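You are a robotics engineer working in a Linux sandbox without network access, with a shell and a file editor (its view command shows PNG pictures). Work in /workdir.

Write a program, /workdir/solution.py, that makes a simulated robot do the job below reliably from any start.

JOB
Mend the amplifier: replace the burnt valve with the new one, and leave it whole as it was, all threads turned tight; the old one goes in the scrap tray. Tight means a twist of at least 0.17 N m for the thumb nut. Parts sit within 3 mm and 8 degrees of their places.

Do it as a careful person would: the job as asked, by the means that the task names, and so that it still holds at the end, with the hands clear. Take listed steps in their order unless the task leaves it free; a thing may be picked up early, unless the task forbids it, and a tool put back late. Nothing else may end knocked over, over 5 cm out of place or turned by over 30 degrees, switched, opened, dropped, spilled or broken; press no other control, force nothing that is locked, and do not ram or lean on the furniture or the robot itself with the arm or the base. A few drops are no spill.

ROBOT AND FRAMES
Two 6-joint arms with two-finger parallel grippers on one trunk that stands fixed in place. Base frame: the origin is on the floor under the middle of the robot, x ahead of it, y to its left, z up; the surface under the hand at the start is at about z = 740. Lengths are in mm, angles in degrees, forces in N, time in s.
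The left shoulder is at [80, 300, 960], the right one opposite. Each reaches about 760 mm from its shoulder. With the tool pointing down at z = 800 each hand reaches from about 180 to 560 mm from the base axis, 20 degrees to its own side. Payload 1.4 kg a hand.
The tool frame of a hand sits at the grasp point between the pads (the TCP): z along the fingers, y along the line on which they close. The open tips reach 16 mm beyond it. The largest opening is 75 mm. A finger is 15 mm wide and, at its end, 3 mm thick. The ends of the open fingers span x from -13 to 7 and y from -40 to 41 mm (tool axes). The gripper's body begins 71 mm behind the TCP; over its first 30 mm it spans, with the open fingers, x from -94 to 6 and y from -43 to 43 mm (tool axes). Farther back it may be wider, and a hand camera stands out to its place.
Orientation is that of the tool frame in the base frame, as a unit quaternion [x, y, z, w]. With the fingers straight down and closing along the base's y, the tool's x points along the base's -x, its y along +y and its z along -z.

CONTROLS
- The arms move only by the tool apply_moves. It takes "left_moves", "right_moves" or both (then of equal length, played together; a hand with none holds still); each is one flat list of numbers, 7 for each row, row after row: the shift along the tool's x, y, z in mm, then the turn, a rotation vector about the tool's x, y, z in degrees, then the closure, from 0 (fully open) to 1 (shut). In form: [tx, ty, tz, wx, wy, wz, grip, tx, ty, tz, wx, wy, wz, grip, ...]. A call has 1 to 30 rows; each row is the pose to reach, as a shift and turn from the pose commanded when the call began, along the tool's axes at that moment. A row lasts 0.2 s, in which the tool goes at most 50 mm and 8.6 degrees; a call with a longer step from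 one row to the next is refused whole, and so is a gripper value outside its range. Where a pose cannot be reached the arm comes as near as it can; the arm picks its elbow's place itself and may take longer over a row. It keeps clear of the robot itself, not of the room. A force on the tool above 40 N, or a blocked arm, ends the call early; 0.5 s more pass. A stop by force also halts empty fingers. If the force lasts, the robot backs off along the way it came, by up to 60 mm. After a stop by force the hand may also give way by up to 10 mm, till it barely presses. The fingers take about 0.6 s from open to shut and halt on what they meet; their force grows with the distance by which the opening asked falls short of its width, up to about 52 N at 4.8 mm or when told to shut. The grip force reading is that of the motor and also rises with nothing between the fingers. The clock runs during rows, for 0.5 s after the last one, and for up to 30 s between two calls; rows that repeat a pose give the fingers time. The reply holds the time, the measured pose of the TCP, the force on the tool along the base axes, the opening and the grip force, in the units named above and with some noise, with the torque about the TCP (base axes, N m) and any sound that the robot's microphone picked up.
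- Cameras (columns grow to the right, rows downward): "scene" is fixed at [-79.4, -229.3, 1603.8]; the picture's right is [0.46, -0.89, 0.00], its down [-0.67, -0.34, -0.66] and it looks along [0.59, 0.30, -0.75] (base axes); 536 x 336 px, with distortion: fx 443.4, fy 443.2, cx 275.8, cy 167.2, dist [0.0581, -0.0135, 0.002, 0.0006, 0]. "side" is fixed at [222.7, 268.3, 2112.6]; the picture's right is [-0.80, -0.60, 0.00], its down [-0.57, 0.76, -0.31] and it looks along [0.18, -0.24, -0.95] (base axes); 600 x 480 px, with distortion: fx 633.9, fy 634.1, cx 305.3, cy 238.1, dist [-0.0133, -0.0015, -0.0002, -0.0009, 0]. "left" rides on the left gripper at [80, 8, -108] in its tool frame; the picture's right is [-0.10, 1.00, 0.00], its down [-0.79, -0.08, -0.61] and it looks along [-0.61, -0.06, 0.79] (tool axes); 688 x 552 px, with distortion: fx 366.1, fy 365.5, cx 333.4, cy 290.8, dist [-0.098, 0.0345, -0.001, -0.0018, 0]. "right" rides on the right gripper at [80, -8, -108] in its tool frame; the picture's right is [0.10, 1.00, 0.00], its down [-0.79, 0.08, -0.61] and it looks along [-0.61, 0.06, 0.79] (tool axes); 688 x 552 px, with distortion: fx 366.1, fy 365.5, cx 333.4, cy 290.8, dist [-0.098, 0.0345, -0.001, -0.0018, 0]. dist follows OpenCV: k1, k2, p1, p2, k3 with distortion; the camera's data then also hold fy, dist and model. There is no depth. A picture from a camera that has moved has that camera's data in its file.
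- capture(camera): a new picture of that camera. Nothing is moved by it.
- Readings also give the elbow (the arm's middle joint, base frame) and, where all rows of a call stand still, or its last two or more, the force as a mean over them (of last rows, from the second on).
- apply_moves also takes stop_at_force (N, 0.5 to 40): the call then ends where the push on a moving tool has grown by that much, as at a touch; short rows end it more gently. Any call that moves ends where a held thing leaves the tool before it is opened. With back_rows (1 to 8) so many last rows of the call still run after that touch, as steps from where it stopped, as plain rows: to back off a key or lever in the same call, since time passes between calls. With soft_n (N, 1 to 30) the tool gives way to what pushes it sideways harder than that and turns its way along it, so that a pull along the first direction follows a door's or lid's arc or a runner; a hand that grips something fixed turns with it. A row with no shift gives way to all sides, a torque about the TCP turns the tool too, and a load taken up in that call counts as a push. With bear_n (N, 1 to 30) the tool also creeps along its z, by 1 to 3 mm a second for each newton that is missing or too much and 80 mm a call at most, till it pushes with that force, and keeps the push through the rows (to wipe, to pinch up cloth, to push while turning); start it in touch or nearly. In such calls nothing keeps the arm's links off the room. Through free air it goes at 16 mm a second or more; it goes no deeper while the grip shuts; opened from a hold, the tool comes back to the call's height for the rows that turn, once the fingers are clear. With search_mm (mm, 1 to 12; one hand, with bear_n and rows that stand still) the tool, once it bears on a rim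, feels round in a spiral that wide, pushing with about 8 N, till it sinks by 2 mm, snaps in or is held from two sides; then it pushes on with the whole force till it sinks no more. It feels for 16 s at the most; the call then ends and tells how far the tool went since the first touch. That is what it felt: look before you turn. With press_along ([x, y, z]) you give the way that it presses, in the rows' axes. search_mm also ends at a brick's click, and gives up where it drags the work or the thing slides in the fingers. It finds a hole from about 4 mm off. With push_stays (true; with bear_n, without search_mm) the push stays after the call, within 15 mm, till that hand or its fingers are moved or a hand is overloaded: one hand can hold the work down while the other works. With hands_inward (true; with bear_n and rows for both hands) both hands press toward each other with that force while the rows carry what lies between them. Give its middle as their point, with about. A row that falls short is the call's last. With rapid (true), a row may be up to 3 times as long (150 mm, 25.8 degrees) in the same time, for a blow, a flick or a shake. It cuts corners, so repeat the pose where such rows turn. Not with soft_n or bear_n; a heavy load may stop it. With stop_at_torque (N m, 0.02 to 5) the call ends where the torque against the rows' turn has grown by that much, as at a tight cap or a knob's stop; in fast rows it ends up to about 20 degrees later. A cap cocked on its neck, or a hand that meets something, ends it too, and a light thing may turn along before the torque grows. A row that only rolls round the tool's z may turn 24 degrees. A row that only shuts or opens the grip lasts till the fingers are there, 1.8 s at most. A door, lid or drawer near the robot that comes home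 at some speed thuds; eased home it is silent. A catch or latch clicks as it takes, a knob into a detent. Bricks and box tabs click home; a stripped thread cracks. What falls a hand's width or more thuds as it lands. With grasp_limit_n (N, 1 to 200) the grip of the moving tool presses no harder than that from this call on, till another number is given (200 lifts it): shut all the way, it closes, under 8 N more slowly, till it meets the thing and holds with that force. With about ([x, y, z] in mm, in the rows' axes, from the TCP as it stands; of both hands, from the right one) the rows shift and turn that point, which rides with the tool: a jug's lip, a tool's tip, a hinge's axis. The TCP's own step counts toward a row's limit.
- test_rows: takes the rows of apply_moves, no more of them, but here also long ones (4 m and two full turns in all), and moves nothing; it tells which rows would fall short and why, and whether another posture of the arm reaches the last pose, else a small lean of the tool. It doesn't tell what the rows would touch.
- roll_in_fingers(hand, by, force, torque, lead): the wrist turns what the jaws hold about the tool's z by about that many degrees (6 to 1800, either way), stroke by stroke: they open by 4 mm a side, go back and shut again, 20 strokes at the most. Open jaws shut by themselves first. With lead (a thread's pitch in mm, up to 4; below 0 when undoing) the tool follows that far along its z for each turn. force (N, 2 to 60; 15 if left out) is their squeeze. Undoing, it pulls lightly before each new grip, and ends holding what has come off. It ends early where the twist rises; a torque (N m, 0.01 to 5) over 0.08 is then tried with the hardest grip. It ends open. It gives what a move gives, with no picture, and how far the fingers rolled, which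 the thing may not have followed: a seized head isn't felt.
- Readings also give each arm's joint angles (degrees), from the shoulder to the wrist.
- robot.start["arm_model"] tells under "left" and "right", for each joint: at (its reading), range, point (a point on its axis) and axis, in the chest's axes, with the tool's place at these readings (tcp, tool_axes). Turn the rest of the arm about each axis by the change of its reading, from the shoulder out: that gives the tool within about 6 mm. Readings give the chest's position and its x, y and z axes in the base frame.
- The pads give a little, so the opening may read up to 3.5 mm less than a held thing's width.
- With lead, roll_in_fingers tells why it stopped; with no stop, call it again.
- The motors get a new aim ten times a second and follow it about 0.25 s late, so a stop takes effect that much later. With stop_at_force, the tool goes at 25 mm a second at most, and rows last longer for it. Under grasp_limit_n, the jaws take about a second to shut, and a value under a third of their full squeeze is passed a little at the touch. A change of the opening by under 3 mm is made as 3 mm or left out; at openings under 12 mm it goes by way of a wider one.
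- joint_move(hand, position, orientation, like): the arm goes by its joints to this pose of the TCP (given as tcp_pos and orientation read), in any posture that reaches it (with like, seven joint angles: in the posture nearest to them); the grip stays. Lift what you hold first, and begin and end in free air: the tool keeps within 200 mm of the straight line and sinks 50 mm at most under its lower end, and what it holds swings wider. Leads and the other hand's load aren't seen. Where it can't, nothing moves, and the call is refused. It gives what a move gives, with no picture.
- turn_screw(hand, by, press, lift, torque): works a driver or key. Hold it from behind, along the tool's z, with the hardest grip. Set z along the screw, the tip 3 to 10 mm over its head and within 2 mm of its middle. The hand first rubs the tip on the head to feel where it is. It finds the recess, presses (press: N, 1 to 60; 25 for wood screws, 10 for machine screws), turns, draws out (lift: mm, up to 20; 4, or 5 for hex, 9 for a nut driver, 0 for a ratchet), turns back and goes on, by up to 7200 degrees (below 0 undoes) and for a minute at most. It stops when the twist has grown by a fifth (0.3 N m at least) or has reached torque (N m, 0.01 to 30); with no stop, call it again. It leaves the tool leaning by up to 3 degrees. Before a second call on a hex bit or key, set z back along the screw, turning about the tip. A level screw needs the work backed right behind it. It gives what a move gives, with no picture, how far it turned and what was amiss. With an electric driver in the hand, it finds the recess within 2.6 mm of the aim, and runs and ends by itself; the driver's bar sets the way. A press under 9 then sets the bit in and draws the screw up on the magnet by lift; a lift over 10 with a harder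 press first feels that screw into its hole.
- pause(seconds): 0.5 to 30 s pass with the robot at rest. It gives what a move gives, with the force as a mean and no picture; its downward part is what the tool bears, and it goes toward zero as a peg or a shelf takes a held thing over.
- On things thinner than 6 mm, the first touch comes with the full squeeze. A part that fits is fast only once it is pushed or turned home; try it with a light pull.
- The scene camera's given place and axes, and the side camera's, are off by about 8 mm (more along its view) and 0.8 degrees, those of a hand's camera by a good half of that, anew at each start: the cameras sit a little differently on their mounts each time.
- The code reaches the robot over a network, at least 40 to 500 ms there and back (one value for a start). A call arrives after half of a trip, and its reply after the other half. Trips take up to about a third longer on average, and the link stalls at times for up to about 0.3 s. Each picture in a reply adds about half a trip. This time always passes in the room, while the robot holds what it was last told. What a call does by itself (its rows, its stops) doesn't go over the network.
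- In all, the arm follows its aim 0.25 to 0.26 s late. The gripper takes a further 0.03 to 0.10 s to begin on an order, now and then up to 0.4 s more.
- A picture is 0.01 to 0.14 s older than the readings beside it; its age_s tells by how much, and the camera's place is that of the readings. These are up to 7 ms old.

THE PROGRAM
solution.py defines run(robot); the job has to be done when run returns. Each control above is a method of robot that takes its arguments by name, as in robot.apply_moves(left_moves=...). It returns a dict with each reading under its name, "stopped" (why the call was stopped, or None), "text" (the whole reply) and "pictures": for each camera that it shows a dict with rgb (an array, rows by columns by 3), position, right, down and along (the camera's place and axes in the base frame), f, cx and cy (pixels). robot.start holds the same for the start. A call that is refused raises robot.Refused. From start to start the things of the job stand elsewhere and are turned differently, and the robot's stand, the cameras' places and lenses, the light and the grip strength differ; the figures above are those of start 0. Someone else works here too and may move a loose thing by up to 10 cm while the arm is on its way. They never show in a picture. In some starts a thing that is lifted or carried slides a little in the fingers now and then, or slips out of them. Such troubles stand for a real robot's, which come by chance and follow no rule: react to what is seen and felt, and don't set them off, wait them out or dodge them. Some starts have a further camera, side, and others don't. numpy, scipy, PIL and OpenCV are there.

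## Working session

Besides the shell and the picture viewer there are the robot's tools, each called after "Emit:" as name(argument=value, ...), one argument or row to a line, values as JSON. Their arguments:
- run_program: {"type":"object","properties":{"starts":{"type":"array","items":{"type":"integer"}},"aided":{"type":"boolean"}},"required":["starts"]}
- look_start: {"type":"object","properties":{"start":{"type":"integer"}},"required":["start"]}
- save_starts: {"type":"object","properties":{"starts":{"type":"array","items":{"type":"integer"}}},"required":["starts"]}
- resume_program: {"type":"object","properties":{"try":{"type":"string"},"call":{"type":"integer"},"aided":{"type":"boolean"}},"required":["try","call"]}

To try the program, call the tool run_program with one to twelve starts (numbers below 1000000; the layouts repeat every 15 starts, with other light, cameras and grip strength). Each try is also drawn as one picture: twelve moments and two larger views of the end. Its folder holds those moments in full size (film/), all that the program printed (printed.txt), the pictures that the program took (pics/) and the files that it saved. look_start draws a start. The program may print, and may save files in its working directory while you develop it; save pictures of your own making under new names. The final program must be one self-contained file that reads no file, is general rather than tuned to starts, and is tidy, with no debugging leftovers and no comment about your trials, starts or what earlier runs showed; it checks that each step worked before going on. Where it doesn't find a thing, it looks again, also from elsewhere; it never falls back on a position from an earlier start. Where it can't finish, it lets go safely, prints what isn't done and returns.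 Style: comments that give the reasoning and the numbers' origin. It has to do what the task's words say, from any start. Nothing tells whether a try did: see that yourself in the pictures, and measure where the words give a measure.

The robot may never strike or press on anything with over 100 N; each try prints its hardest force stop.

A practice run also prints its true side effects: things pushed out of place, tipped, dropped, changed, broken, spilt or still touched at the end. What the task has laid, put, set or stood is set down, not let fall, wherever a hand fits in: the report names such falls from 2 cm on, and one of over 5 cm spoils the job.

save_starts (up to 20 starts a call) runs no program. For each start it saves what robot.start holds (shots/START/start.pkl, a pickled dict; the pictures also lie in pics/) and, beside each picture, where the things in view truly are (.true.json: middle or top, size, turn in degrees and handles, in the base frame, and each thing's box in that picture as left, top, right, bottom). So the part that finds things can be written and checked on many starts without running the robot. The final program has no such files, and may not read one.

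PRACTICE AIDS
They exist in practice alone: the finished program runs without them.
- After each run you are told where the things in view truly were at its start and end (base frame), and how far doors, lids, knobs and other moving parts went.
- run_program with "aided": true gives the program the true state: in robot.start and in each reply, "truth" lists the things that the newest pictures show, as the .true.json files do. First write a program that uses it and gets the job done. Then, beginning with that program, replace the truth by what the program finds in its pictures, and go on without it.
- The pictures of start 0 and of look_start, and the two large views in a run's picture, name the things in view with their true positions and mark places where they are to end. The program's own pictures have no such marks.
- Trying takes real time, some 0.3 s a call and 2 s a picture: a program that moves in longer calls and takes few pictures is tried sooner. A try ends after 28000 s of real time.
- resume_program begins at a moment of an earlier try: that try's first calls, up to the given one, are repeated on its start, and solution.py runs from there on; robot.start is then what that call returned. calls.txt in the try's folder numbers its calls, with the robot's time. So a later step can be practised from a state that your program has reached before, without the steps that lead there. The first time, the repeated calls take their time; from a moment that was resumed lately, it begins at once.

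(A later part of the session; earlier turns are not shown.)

```bash
cd /workdir; cat src/20_vision.py; cat build.py
```

```text
# ---------------------------------------------------------------- edge fitting
# Things are modelled as boxes and cylinders.  Their visible edges are projected into a picture and
# moved till they lie on colour steps of the expected kind.

# Typical RGB of each material's top and side faces; only the ratios between them are used.
COLOURS = {
    "table": ((160, 108, 62), (160, 108, 62)), "red": ((100, 48, 48), (85, 42, 32)),
    "dark": ((60, 56, 54), (44, 36, 32)), "cream": ((165, 145, 110), (165, 145, 110)),
    "brass": ((160, 122, 45), (105, 68, 20)), "steel": ((170, 160, 150), (110, 95, 85)),
    "slot": ((28, 20, 18), (28, 20, 18)), "white": ((190, 180, 165), (150, 135, 120)),
    "ply": ((190, 150, 90), (125, 90, 45)), "hole": ((100, 70, 35), (100, 70, 35)),
    "glass": ((110, 92, 76), (110, 92, 76)),
    "black": ((45, 41, 39), (45, 41, 39)), "bore": ((60, 40, 12), (60, 40, 12)),
    "milk": ((170, 160, 145), (170, 160, 145)),
}


def features(rgb):
    """Log brightness, red over green, green over blue: their steps don't depend on light or cast."""
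    r, g, b = np.moveaxis(np.log(np.asarray(rgb, np.float32) + 12), -1, 0)
    return np.stack([0.3 * (r + g), 1.6 * (r - g), 1.2 * (g - b)], -1)


def face_steps():
    """The step of the features across an edge between any two faces.  Cameras blur hue more than
    brightness, so only half of the change in hue shows at the edge itself."""
    faces = np.reshape(list(COLOURS.values()), (-1, 3)).astype(float)
    middle, change = (faces[:, None] + faces) / 2, faces[:, None] - faces
    light = change @ (0.3, 0.59, 0.11)
    change = light[..., None] + 0.5 * (change - light[..., None])
    return 5 * (features(middle + change / 10) - features(middle - change / 10))


FACE_STEPS = face_steps()
FACE_INDEX = {name: 2 * i for i, name in enumerate(COLOURS)}


def made_of(faces, *materials):
    return np.isin(faces - faces % 2, [FACE_INDEX[material] for material in materials])


class View:
    """A picture with its camera; pose is the camera's frame (right, down, along)."""

    def __init__(self, picture):
        self.rgb = picture["rgb"]
        self.height, self.width = self.rgb.shape[:2]
        self.K = np.array([[picture["f"], 0, picture["cx"]],
                           [0, picture.get("fy", picture["f"]), picture["cy"]], [0, 0, 1]])
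        self.dist = np.array(picture.get("dist", np.zeros(5)), float)
        u, _, v = np.linalg.svd(np.c_[picture["right"], picture["down"], picture["along"]])
        self.pose = frame(picture["position"], u @ v)
        self.hidden = np.zeros((self.height, self.width), np.uint8)
        self.smooth = cv2.GaussianBlur(self.rgb.astype(np.float32), (0, 0), 0.7)
        self.features = features(self.smooth)
        self.slopes = {}

    @property
    def eye(self):
        return self.pose[:3, 3]

    def project(self, points):
        c = apply(inv(self.pose), points)
        x, y = np.moveaxis(c[..., :2] / np.maximum(c[..., 2:], 1e-3), -1, 0)
        k1, k2, p1, p2, k3 = self.dist
        r = np.minimum(x * x + y * y, 2.2)    # the lens polynomial only holds inside the picture
        g = 1 + r * (k1 + r * (k2 + r * k3))
        u = x * g + 2 * p1 * x * y + p2 * (r + 2 * x * x)
        v = y * g + p1 * (r + 2 * y * y) + 2 * p2 * x * y
        return np.stack([self.K[0, 0] * u + self.K[0, 2], self.K[1, 1] * v + self.K[1, 2]], -1)

    def rays(self, pixels):
        n = cv2.undistortPointsIter(np.reshape(pixels, (-1, 1, 2)).astype(float), self.K, self.dist,
                                    None, None, (cv2.TERM_CRITERIA_COUNT, 20, 0)).reshape(-1, 2)
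        return unit(np.c_[n, np.ones(len(n))] @ self.pose[:3, :3].T)

    def at_height(self, pixels, z):
        d = self.rays(pixels)
        return self.eye + d * ((z - self.eye[2]) / np.minimum(d[:, 2:], -1e-3))

    def sample(self, image, pixels, outside=0):
        p = np.atleast_3d(pixels).astype(np.float32) if pixels.ndim == 3 else pixels[None].astype(np.float32)
        how = cv2.INTER_NEAREST if image.dtype == np.uint8 else cv2.INTER_LINEAR
        got = cv2.remap(image, p[..., 0], p[..., 1], how, borderValue=outside)
        return got if pixels.ndim == 3 else got[0]

    def shows(self, pixels):
        """Which pixels are inside the picture and not covered by the hand."""
        return self.sample(self.hidden, pixels, 1) == 0

    def slope_table(self, blur):
        """Direction of the colour gradient at each pixel, blurred and flattened, with an empty border."""
        if not self.slopes:
            soft = cv2.GaussianBlur(self.features, (0, 0), 1.0)
            g = np.concatenate([cv2.Sobel(soft, cv2.CV_32F, 1, 0), cv2.Sobel(soft, cv2.CV_32F, 0, 1)], 2) / 8
            g /= np.sqrt((g * g).sum(2, keepdims=True) + 0.035 ** 2)    # wood grain stays below 0.035
            g[self.hidden > 0] = 0
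            self.slopes[0] = g
        if blur not in self.slopes:
            soft = cv2.GaussianBlur(self.slopes[0], (0, 0), blur)
            self.slopes[blur] = np.pad(soft, ((1, 1), (1, 1), (0, 0))).reshape(-1, 6)
        return self.slopes[blur]

    def edge_score(self, pixels, expected, blur):
        """How well each set of pixels lies on gradients like the expected ones."""
        u, v = np.moveaxis(np.clip(pixels + 1.5, 0, (self.width + 1, self.height + 1)).astype(np.int32), -1, 0)
        return np.einsum("zpk,pk->z", self.slope_table(blur).take(v * (self.width + 2) + u, 0), expected)


class Body:
    """A rigid thing.  Solids are (material, box) with box = (x0, x1, y0, y1, z0, z1) or (material,
    cylinder) with cylinder = (x, y, radius, z0, z1).  Material None only hides what lies behind."""

    def __init__(self, solids, pose=None, step=3.0):
        self.solids, self.step = solids, step
        self.pose = np.eye(4) if pose is None else pose
        parts = [part for k, (material, size) in enumerate(solids) if material for part in self.rims(k, size)]
        self.fixed_edges = parts

    def rims(self, k, size):
        if len(size) == 5:
            x, y, r, z0, z1 = size
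            a = np.linspace(0, 2 * np.pi, max(10, int(9 * r / self.step)), endpoint=False)
            for z in (z0, z1) if z1 - z0 > 1 else (z1,):
                yield k, np.c_[x + r * np.cos(a), y + r * np.sin(a), z + 0 * a], np.c_[-np.sin(a), np.cos(a), 0 * a]
            return
        spans = np.reshape(size, (3, 2))
        faces = [s if s[1] - s[0] > 1 else s[1:] for s in spans]
        for a, (lo, hi) in enumerate(spans):
            if hi - lo > 5:
                t = np.linspace(lo + 2.5, hi - 2.5, max(1, int((hi - lo - 2) / self.step)))
                for u in faces[(a + 1) % 3]:
                    for v in faces[(a + 2) % 3]:
                        yield k, np.roll(np.c_[t, u + 0 * t, v + 0 * t], a, 1), np.tile(np.eye(3)[a], (len(t), 1))

    def edges(self, eye):
        """Points, directions, solids and radii of curvature of all edges, with the cylinders'
        outlines as seen from the eye."""
        ex, ey, _ = apply(inv(self.pose), eye)
        parts = [(*part, 0) for part in self.fixed_edges]
        for k, (material, size) in enumerate(self.solids):
            if material and len(size) == 5 and size[4] - size[3] > 4:
                x, y, r, z0, z1 = size
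                z = np.arange(z0 + 1.5, z1 - 1, 0.7 * self.step)
                half = np.degrees(np.arccos(r / max(np.hypot(ex - x, ey - y), r)))
                for angle in bearing((ex - x, ey - y)) + np.array([-half, half]):
                    parts.append((k, (x, y, 0) + r * heading(angle) + z[:, None] * UP, np.tile(UP, (len(z), 1)), r))
        solid, points, directions, radius = zip(*parts)
        counts = [len(p) for p in points]
        return (apply(self.pose, np.vstack(points)), np.vstack(directions) @ self.pose[:3, :3].T,
                np.repeat(solid, counts), np.repeat(radius, counts))

    def intercept(self, eye, rays, depth, face):
        """Shorten depth, and note the face, where a ray meets this body first."""
        o, d = apply(inv(self.pose), eye), rays @ self.pose[:3, :3]
        d = np.where(np.abs(d) < 1e-9, 1e-9, d)
        for material, size in self.solids:
            if len(size) == 6:
                t = np.sort((np.reshape(size, (3, 2)) - o[:, None]) / d[:, :, None], 2)
                enter, leave, cap = t[:, :, 0].max(1), t[:, :, 1].min(1), t[:, 2, 0]
            else:
                c = o[:2] - size[:2]
                a, b = (d[:, :2] ** 2).sum(1), d[:, :2] @ c
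                root = np.sqrt(np.maximum(b * b - a * (c @ c - size[2] ** 2), 0))
                cap, end = np.sort((np.array(size[3:]) - o[2]) / d[:, 2:], 1).T
                enter, leave = np.maximum((-b - root) / a, cap), np.minimum((-b + root) / a, end)
            hit = (enter < leave) & (enter > 0) & (enter < depth)
            depth[hit] = enter[hit]
            face[hit] = FACE_INDEX[material] + (cap < enter)[hit] if material else -1


def cast(bodies, eye, rays):
    """Distance to, and face index of, what each ray meets first; the table if nothing else."""
    depth = np.where(rays[:, 2] < -0.02, (TABLE - eye[2]) / np.minimum(rays[:, 2], -0.02), 5000.0)
    face = np.zeros(len(rays), int)
    for body in bodies:
        body.intercept(eye, rays, depth, face)
    return depth, face


class Outline:
    """The visible edge points of some bodies, with the normal and the colour step of each.
    aloft: what lies behind them need not be the table, it may as well be pale or dark."""

    def __init__(self, view, bodies, others=(), border=0, aloft=False):
        found = [body.edges(view.eye) for body in bodies]
        points, tangents, solid, radius = (np.concatenate(part) for part in zip(*found))
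        body = np.concatenate([np.full(len(part[0]), i) for i, part in enumerate(found)])
        rays, distance = unit(points - view.eye), norm(points - view.eye, axis=1)
        across = np.cross(rays, tangents)
        aside = unit(across) * 1.5 / view.K[0, 0]
        (t1, f1), (t2, f2) = (cast([*bodies, *others], view.eye, unit(rays + s * aside)) for s in (1, -1))
        step = FACE_STEPS[f1, f2]
        pixels = view.project(points)
        # A ray that passes just inside a round outline meets the surface well before that outline.
        inside = 1.5 * distance / view.K[0, 0]
        nearer = 1.5 + 3 * inside + np.sqrt(2 * radius * inside) / np.maximum(norm(across, axis=1), 0.25)
        keep = ((np.abs(np.minimum(t1, t2) - distance) < nearer)
                & (f1 >= 0) & (f2 >= 0) & (norm(step, axis=1) > 0.05) & (norm(across, axis=1) > 0.25)
                & (rays @ view.pose[:3, 2] > 0.4) & (pixels > 3 - border).all(1)
                & (pixels < np.array([view.width, view.height]) - 4 + border).all(1))
        self.points, self.steps, pixels = points[keep], unit(step[keep]), pixels[keep]
        self.body, self.solid = body[keep], solid[keep]
        self.rivals = []
        for face in (FACE_INDEX["white"], FACE_INDEX["black"]) if aloft else ():
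            rival = FACE_STEPS[np.where(f1, f1, face), np.where(f2, f2, face)][keep]
            self.rivals.append(unit(rival) * (norm(rival, axis=1, keepdims=True) > 0.2))
        along = unit(view.project(self.points + 0.2 * tangents[keep]) - pixels)
        self.normals = along[:, ::-1] * (-1, 1)
        side = view.project(self.points + 0.2 * unit(across[keep])) - pixels
        self.normals *= np.sign((side * self.normals).sum(1))[:, None]

    def gradients(self):
        return (self.normals[:, :, None] * self.steps[:, None, :]).reshape(-1, 6).astype(np.float32)


def pixel_jacobian(view, points, pivot):
    here = view.project(points)
    return np.stack([view.project(apply(motion(d, pivot), points)) - here for d in 0.02 * np.eye(6)], -1) / 0.02


def rough_guesses(view, outline, spread, pivot):
    """The few best of some thousand random motions, narrowed down on ever sharper gradients."""
    rng = np.random.default_rng(0)
    some = rng.permutation(len(outline.points))[:260]
    pixels, expected = view.project(outline.points[some]), outline.gradients()[some]
    J = pixel_jacobian(view, outline.points[some], pivot) @ spread
    across = np.einsum("pi,pik->pk", outline.normals[some], J)
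    metric = across.T @ across / len(across)    # z @ metric @ z: mean square shift of the edges in pixels
    size = spread.shape[1]
    guesses = rng.normal(size=(2400, size)) * rng.choice([0.5, 1, 1, 1], (2400, 1))
    for blur, reach, keep in ((4, 4, 40), (4, 2.5, 30), (2, 1.5, 20), (2, 1, 12), (1, 0.6, 4)):
        moved = pixels + (guesses @ J.reshape(-1, size).T).reshape(len(guesses), -1, 2)
        ranked = guesses[np.argsort(-view.edge_score(moved, expected, blur))[:600]]
        best = []
        while len(ranked) and len(best) < keep:
            best.append(ranked[0])
            d = ranked - ranked[0]
            ranked = ranked[((d @ metric) * d).sum(1) > max(1.3 * reach, 2.5) ** 2]
        jitter = np.linalg.cholesky(inv(metric / reach ** 2 + 4 * np.eye(size)))
        guesses = np.vstack([best, np.repeat(best, 35, 0) + rng.normal(size=(35 * len(best), size)) @ jitter.T])
    return best


def edge_candidates(view, pixels, outline, reach):
    """Along each normal: where the picture's edges lie (pixels) and how like the expected step they are."""
    t = np.arange(-reach - 1, reach + 1.01, 0.5)
    line = pixels[:, None] + t[None, :, None] * outline.normals[:, None]
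    along = 1.2 * (outline.normals[:, ::-1] * (-1, 1))[:, None]
    colour, plain = (sum(view.sample(image, line + s * along) for s in (-1, 0, 1)) / 3
                     for image in (view.features, view.smooth))
    seen = view.shows(line).all(1) & view.shows(line[:, [0, -1]] + 2 * along).all(1)
    step = (colour[:, 2:] - colour[:, :-2])[:, 1:-1]
    size = norm(step, axis=2) + 1e-6
    cosine = np.einsum("ptk,rpk->rpt", step, [outline.steps, *outline.rivals]).max(0) / size
    likeness = np.clip(cosine, 0, 1) ** 2 * np.minimum(size / 0.06, 1)
    # The place comes from the plain values, as the logarithm would pull it to the dark side.
    slope = norm(plain[:, 2:] - plain[:, :-2], axis=2)
    a, b, c = slope[:, :-2], slope[:, 1:-1], slope[:, 2:]
    peak = (b > a) & (b >= c) & (size > 0.018) & seen[:, None]
    place = t[2:-2] + 0.25 * peak * (a - c) / np.minimum(a - 2 * b + c, -1e-6)
    return place, peak * likeness * np.sqrt(b / (b.max(1, keepdims=True) + 1e-6)), seen


class Fit:
    """Robust least squares for the motion spread @ z (z of unit variance) of an outline."""

    # Edges are found to half a pixel, but some eight neighbouring points share each error.
    VARIANCE = 0.5 ** 2 * 8

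    def __init__(self, view, outline, spread, pivot, z, reaches):
        rows = np.arange(len(outline.points))
        for reach in reaches:
            points = apply(motion(spread @ z, pivot), outline.points)
            place, likeness, self.seen = edge_candidates(view, view.project(points), outline, reach)
            full = np.einsum("pi,pik->pk", outline.normals, pixel_jacobian(view, points, pivot))
            J, dz = full @ spread, np.zeros(len(z))
            for width in np.maximum(reach * np.array([0.5, 0.35, 0.25, 0.2, 0.2]), 0.6):
                weights = likeness / (1 + ((place - (J @ dz)[:, None]) / width) ** 2) ** 2
                pick = weights.argmax(1)
                self.weights, target = weights[rows, pick], place[rows, pick]
                A = J.T * self.weights / self.VARIANCE
                dz = np.linalg.solve(A @ J + np.eye(len(z)), A @ target - z)
            z = z + dz
        self.z, self.outline, self.residuals = z, outline, target - J @ dz
        self.information = (full.T * self.weights) @ full / self.VARIANCE
        self.motion = motion(spread @ z, pivot)
        moved = view.project(apply(self.motion, outline.points)) - view.project(outline.points)
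        self.shift = float(np.sqrt(np.mean((moved * outline.normals).sum(1) ** 2)))    # of the edges, in pixels
        self.support = float(self.weights.sum())
        self.quality = self.support / max(int(self.seen.sum()), 12)


def fit(view, bodies, spread, pivot, others=(), aloft=False):
    """The motion that lays the bodies on the picture, or None if they are out of view.
    spread: six deviations (shift, turn about the pivot) or a root of their covariance."""
    spread = np.diag(spread) if np.ndim(spread) == 1 else spread
    spread, pivot = spread[:, spread.any(0)].astype(float), np.array(pivot, float)
    outline = Outline(view, bodies, others, 30, aloft)
    if len(outline.points) < 8:
        return None
    guesses = rough_guesses(view, outline, spread, pivot) + [np.zeros(spread.shape[1])]
    best = max((Fit(view, outline, spread, pivot, z, (5, 2.5)) for z in guesses),
               key=lambda f: f.support - 0.5 * f.z @ f.z)
    # What is visible, and where cylinders have their outline, has changed with the motion.
    before = [body.pose for body in bodies]
    for body in bodies:
        body.pose = best.motion @ body.pose
    outline = Outline(view, bodies, others, 0, aloft)
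    for body, pose in zip(bodies, before):
        body.pose = pose
    if len(outline.points) < 8:
        return None
    outline.points = apply(inv(best.motion), outline.points)
    return Fit(view, outline, spread, pivot, best.z, (3, 2))

"""build.py [RUN K [LAST]] -> dev solution.py (restoring RUN's state before step K; RUN '-' = none); build.py final ; build.py off RUN K -> offline replay in /workdir/off"""
import sys,glob,ast,os,shutil,pickle
src=''.join(open(f).read() for f in sorted(glob.glob('/workdir/src/*.py')))
a=sys.argv[1:]
def dev(rep,k,last=99): return src+(open('/workdir/dev/exp%s.py'%os.environ['EXP']).read() if os.environ.get('EXP') else '')+open('/workdir/dev/wrap.py').read().replace('REPLAY',repr(rep)).replace('UPTO',repr(k)).replace('LAST',str(last))
if a[:1]==['final']:
    lines=src.split('\n');drop=set()
    for n in ast.walk(ast.parse(src)):
        if isinstance(n,ast.Expr) and isinstance(n.value,ast.Call) and getattr(n.value.func,'id','') in('LOG','SHOW'): drop|=set(range(n.lineno-1,n.end_lineno))
    out='\n'.join(l for i,l in enumerate(lines) if i not in drop);ast.parse(out);assert 'TRUTH' not in out and 'TRUE(' not in out
    open('/workdir/solution.py','w').write(out)
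elif a[:1]==['off']:
    shutil.rmtree('/workdir/off',ignore_errors=True);os.makedirs('/workdir/off');os.chdir('/workdir/off')
    open('off.py','w').write(dev(a[1],a[2] if a[2:] else 0));import runpy;runpy.run_path('off.py')['run'](None)
else:
    rep=a[0] if a and a[0]!='-' else None
    open('/workdir/solution.py','w').write(dev(rep,a[1] if a else 0,int(a[2]) if a[2:] else 99))
    for r,k in zip(rep.split(','),a[1].split(',')*20) if rep else []: print('resume',r,'call',pickle.load(open('/workdir/runs/%s/state_%s.pkl'%(r,k),'rb'))['n'])
os.environ.pop('EXP',0);open('/workdir/dev/sol.py','w').write(dev(None,0))
```

```bash
cd /workdir; rm -rf src_ctx9 src_ctx10; cp -r src src_ctx12; cat dev/ed.py; grep -n "\.body\b\|\.solid\b\|residuals\|\.weights\|\.outline" src/*.py dev/wrap.py | cut -c1-170; python3 build.py final; awk 'length>120{print NR": "length}' solution.py | wc -l;  awk 'length>128{print NR": "$0}' solution.py; wc solution.py
```

```text
def sub(f,a,b,n=1):
    f='/workdir/'+(f if '/' in f else 'src/'+f.removesuffix('.py')+'.py');s=open(f).read();assert s.count(a)==n,(f,a,s.count(a));open(f,'w').write(s.replace(a,b))
def cut(f,a,b,new):
    f='/workdir/'+(f if '/' in f else 'src/'+f.removesuffix('.py')+'.py');s=open(f).read();assert s.count(a)==1,(f,a,s.count(a));i=s.index(a);j=s.index(b,i+1) if b else len(s);open(f,'w').write(s[:i]+new+s[j:])
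src/20_vision.py:204:        self.body, self.solid = body[keep], solid[keep]
src/20_vision.py:282:                self.weights, target = weights[rows, pick], place[rows, pick]
src/20_vision.py:283:                A = J.T * self.weights / self.VARIANCE
src/20_vision.py:286:        self.z, self.outline, self.residuals = z, outline, target - J @ dz
src/20_vision.py:287:        self.information = (full.T * self.weights) @ full / self.VARIANCE
src/20_vision.py:291:        self.support = float(self.weights.sum())
dev/wrap.py:34:            for p, w, s in zip(view.project(apply(f.motion, f.outline.points)), f.weights, f.seen):
dev/wrap.py:38:        px = view.project(apply(found.motion, found.outline.points)); c = (px.min(0) + px.max(0)) / 2; h = max((px.max(0) - px.min(0)).max() / 2 + 25, 60);
dev/wrap.py:40:        for p, w, s in zip((px - c + h) * k, found.weights, found.seen):
48
916: # its greatest height, its weight, its least and greatest width in the fingers, the opening with which they come to it and the axis of the
918: VALVE = dict(middle=VALVE_MIDDLE, step=1.5, least=0.13, tallest=95, weight=0.4, widths=(25, 32), opening=36, axle=(VALVE_MIDDLE, UP),
922:     "cage": dict(solids=CAGE + SLOTS, middle=(0, 0, 880), step=3.0, least=0.25, tallest=128, weight=2.85, widths=(6, 13), opening=32,
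1002:     "burnt valve": (lying, (-32, 36, -14, 14), 15, range(0, 360, 6), lambda light, red, yellow: (red + yellow < -0.4) | (light < -0.4)),
1004:     "stand": (placed, (-28, 28, -28, 28), 15, range(0, 90, 8), lambda light, red, yellow: (red < -0.1) & (yellow - red > 0.08) & (light > 0)),
1264:         return thing in self.things and thing.is_level(thing.pose) and (apply(thing.pose, centres)[:, 2] - radii).min() < TABLE + 4
1819:         return quality * min(share / 0.6, 1), body.pose, inv(inv(covariance) + found.information) + np.diag([1.5] * 3 + [0.1] * 3)
1882:             shapes.append((score * cell ** 2, found[face >= 0].sum() / np.maximum(found, face >= 0).sum(), grid[v + 30, u + 30]))
1894:         middles = np.linalg.solve(square.sum(0) + 1e-3 * np.eye(3), (square @ points[..., None]).sum(0) + 1e-3 * place[:, None])[..., 0]
2300:         tilts = np.array(list(itertools.product(range(0, 360, 10), (-30, -15, 0, 15, 30, 37, 43, 47, 51), (-24, -12, 0, 12, 24))))
2301:         holds = [tool_at(middle, attitude(square + yaw, pitch, lean), point) for yaw, pitch, lean in tilts for point in self.TIP_POINTS]
2326:         turns = np.array([attitude(out + yaw, pitch) for yaw in range(-90, 91, 18) for pitch in range(-36, 53, 4)]) @ self.grasp[:3, :3]
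2433:         tilts = np.array([(end, pitch, lean) for end in (0, 180) for pitch in range(-10, 51, 10) for lean in range(-most, most + 1, 10)])
2648:             ready = ready and do("putting back the cage", self.replace_cage) and self.on_nuts("screwing on a nut", self.replace_nut)
  2664  18029 141475 solution.py
```

```bash
cd /workdir; for f in src/*.py; do awk -v f=$(basename $f .py) 'length>120 && $0 !~ /^ *(LOG|SHOW)\(/ {print f":"NR": "$0}' $f; done
```

```text
30_arm:84:         q = joints + np.linalg.solve(A.T @ A + np.eye(6), A.T @ (weight * motion_of(self.reading @ inv(model), model[:3, 3])))
30_arm:126:         q = inverse(self.hand, inv(self.foot(self.errors)) @ np.asarray(poses) @ inv(self.hand_offset())) - self.errors[:6]
30_arm:200:         vias = vias[np.argsort(norm((vias - start) * weight, axis=1) + norm((vias - goal) * weight, axis=1) + heights / 2)]
40_parts:11:            (None, (-3, 23, -56, -38, 762, 788)), (None, (45, 71, -56, -38, 762, 788))]    # the knobs, with 3 mm to spare
40_parts:17: INSIDE = ([("steel", (x, 0, r, z0, z1)) for x in (-STUD_X, STUD_X) for r, z0, z1 in ((4.5, DECK, 888), (3, 888, STUD_TOP))]
40_parts:44:                             ("milk", (0, 0, 13, 67, 70.5)), ("milk", (0, 0, 10.5, 70.5, 74)), ("milk", (0, 0, 6, 74, 77))]
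40_parts:57: # its greatest height, its weight, its least and greatest width in the fingers, the opening with which they come to it and the axis of the
40_parts:59: VALVE = dict(middle=VALVE_MIDDLE, step=1.5, least=0.13, tallest=95, weight=0.4, widths=(25, 32), opening=36, axle=(VALVE_MIDDLE, UP),
40_parts:63:     "cage": dict(solids=CAGE + SLOTS, middle=(0, 0, 880), step=3.0, least=0.25, tallest=128, weight=2.85, widths=(6, 13), opening=32,
40_parts:65:                  spheres=[((x, y, z), 14) for x in np.linspace(-103, 103, 8) for y in (-20, 20) for z in (808, 843, 880)]),
40_parts:143:     "burnt valve": (lying, (-32, 36, -14, 14), 15, range(0, 360, 6), lambda light, red, yellow: (red + yellow < -0.4) | (light < -0.4)),
40_parts:145:     "stand": (placed, (-28, 28, -28, 28), 15, range(0, 90, 8), lambda light, red, yellow: (red < -0.1) & (yellow - red > 0.08) & (light > 0)),
50_job:13:         corners = apply(placed(0, 0, yaw), [(footprint[i], footprint[j], 0) for i, j in ((0, 2), (1, 2), (1, 3), (0, 3))])
50_job:97:             level = (np.median(patch[top - 20:top - 8, c - 12:c + 12]) + np.median(patch[top + 14:top + 28, c - 4:c + 4])) / 2
50_job:126:         self.view, self.steel, self.votes = view, cv2.GaussianBlur(np.float32(steel), (0, 0), 3), votes[np.abs(votes) > 0.1]
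50_job:264:         return thing in self.things and thing.is_level(thing.pose) and (apply(thing.pose, centres)[:, 2] - radii).min() < TABLE + 4
50_job:332:         if not (self.refit(self.look(), thing, shift, turn) or self.refit(self.view_aslant(thing), thing, shift + 1, turn)):
50_job:339:         seen = view.shows(pixels) & (unit(points - view.eye) @ view.pose[:3, 2] > 0.6) & (norm(points - view.eye, axis=1) < 520)
50_job:449:         return np.minimum((gaps[cells[..., 0], cells[..., 1]] - radii).min(1), thing.room(places, self.obstacles(thing)))
50_job:459:                 merit[good] = np.minimum(merit[good], self.arm.merit(way[good], obstacles, 0 if shut else thing.opening))
50_job:598:             arm.approach(frame((*aim, entry + 4)) @ seat @ inv(self.grasp), point, level=0.6, height=1.6, turn=turn, tries=4)
50_job:649:         found = [find_amplifier(View(self.robot.capture(camera=camera)["pictures"][camera]), CLOSED) for camera in fixed]
50_job:712:             sightings.append((q, seen_amp(q, x) @ found.motion, inv(inv(found.information + 1e-3 * np.eye(6)) + scatter)))
52_fallen:46:         face, shown, (light, red, yellow) = self.tints(view, [Body([(None, box)], pose) for pose, box in self.own_body()])
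52_fallen:47:         like = cv2.morphologyEx(-(light + red + yellow + 0.35) / 0.4, cv2.MORPH_CLOSE, np.ones((9, 9)))    # without its slots
52_fallen:88:                 outline = Outline(view, [Body(thing.solids, tool_at(middle, R, thing.middle), 2 * thing.step)], self.things, 50)
52_fallen:90:                     score = view.edge_score(view.project(outline.points + (near - middle)[:, None]), outline.gradients(), 2)
52_fallen:111:         return quality * min(share / 0.6, 1), body.pose, inv(inv(covariance) + found.information) + np.diag([1.5] * 3 + [0.1] * 3)
52_fallen:175:             shapes.append((score * cell ** 2, found[face >= 0].sum() / np.maximum(found, face >= 0).sum(), grid[v + 30, u + 30]))
52_fallen:183:         scores, shares, points = (np.array(part) for part in zip(*(self.nut_shapes(view, nut, place) for view in views)))
52_fallen:187:         middles = np.linalg.solve(square.sum(0) + 1e-3 * np.eye(3), (square @ points[..., None]).sum(0) + 1e-3 * place[:, None])[..., 0]
52_fallen:217:             sights.append(self.cage_sight(self.view_anew(apply(pose, middle), [sight.view for sight in sights], (240, 300))))
55_valves:19:         pitches = [*range(-140, -59, 10), *range(55, 126, 10), *(() if valve.is_level(valve.pose) else range(-45, 46, 15))]
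55_valves:215:                 arm.follow([seat @ placed(0, 0, a, 1) @ inv(self.grasp) for a in np.linspace(0, angle, 24)], learn=False)
60_nuts:85:         table the hand can only pitch from -30 to 48 degrees, so from its head it gets onto its hub by way of its rim."""
60_nuts:87:         holds = turned(np.eye(4), 15) @ [[tool_at(height * UP, attitude(0, pitch), point)] for pitch, point, height in grips]
60_nuts:96:         tilts = np.array(list(itertools.product(range(0, 360, 10), (-30, -15, 0, 15, 30, 37, 43, 47, 51), (-24, -12, 0, 12, 24))))
60_nuts:97:         holds = [tool_at(middle, attitude(square + yaw, pitch, lean), point) for yaw, pitch, lean in tilts for point in self.TIP_POINTS]
60_nuts:123:         turns = np.array([attitude(out + yaw, pitch) for yaw in range(-90, 91, 18) for pitch in range(-36, 53, 4)]) @ self.grasp[:3, :3]
60_nuts:128:         poses = np.array([tool_at(height * UP, R, NUT_HEAD) for height, R in zip(heights, turns)])[tilts < tilts.min() + 30]
60_nuts:231:         tilts = np.array([(end, pitch, lean) for end in (0, 180) for pitch in range(-10, 51, 10) for lean in range(-most, most + 1, 10)])
60_nuts:250:         above = tool_at(np.r_[apply(start, HANDLE)[:2], HANDLE[2] + self.CAGE_LIFT], rot(z=bearing(start[:2, 0])), HANDLE)
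60_nuts:266:         poses = np.array([tool_at(tips, attitude(bearing(way) + yaw, pitch, lean), (0, 0, 16)) for yaw, pitch, lean in tilts])
60_nuts:268:         merit = self.rate(np.array([poses, push @ poses]), cage, 30, shut=True).min(0) - norm(tilts[:, 1:], axis=1) / 200
60_nuts:288:         # It stands with its handle 122 mm up.  Askew it needs 4 more; the handle rolls 8 down the pads, and the arm sags.
80_steps:91:             ready = (ready and self.on_nuts("taking off a nut", self.remove_nut) and do("taking off the cage", self.park_cage)
80_steps:92:                      and do("scrapping the burnt valve", self.scrap_valve) and do("fitting the new valve", self.fit_valve)
80_steps:95:             ready = ready and do("putting back the cage", self.replace_cage) and self.on_nuts("screwing on a nut", self.replace_nut)
```

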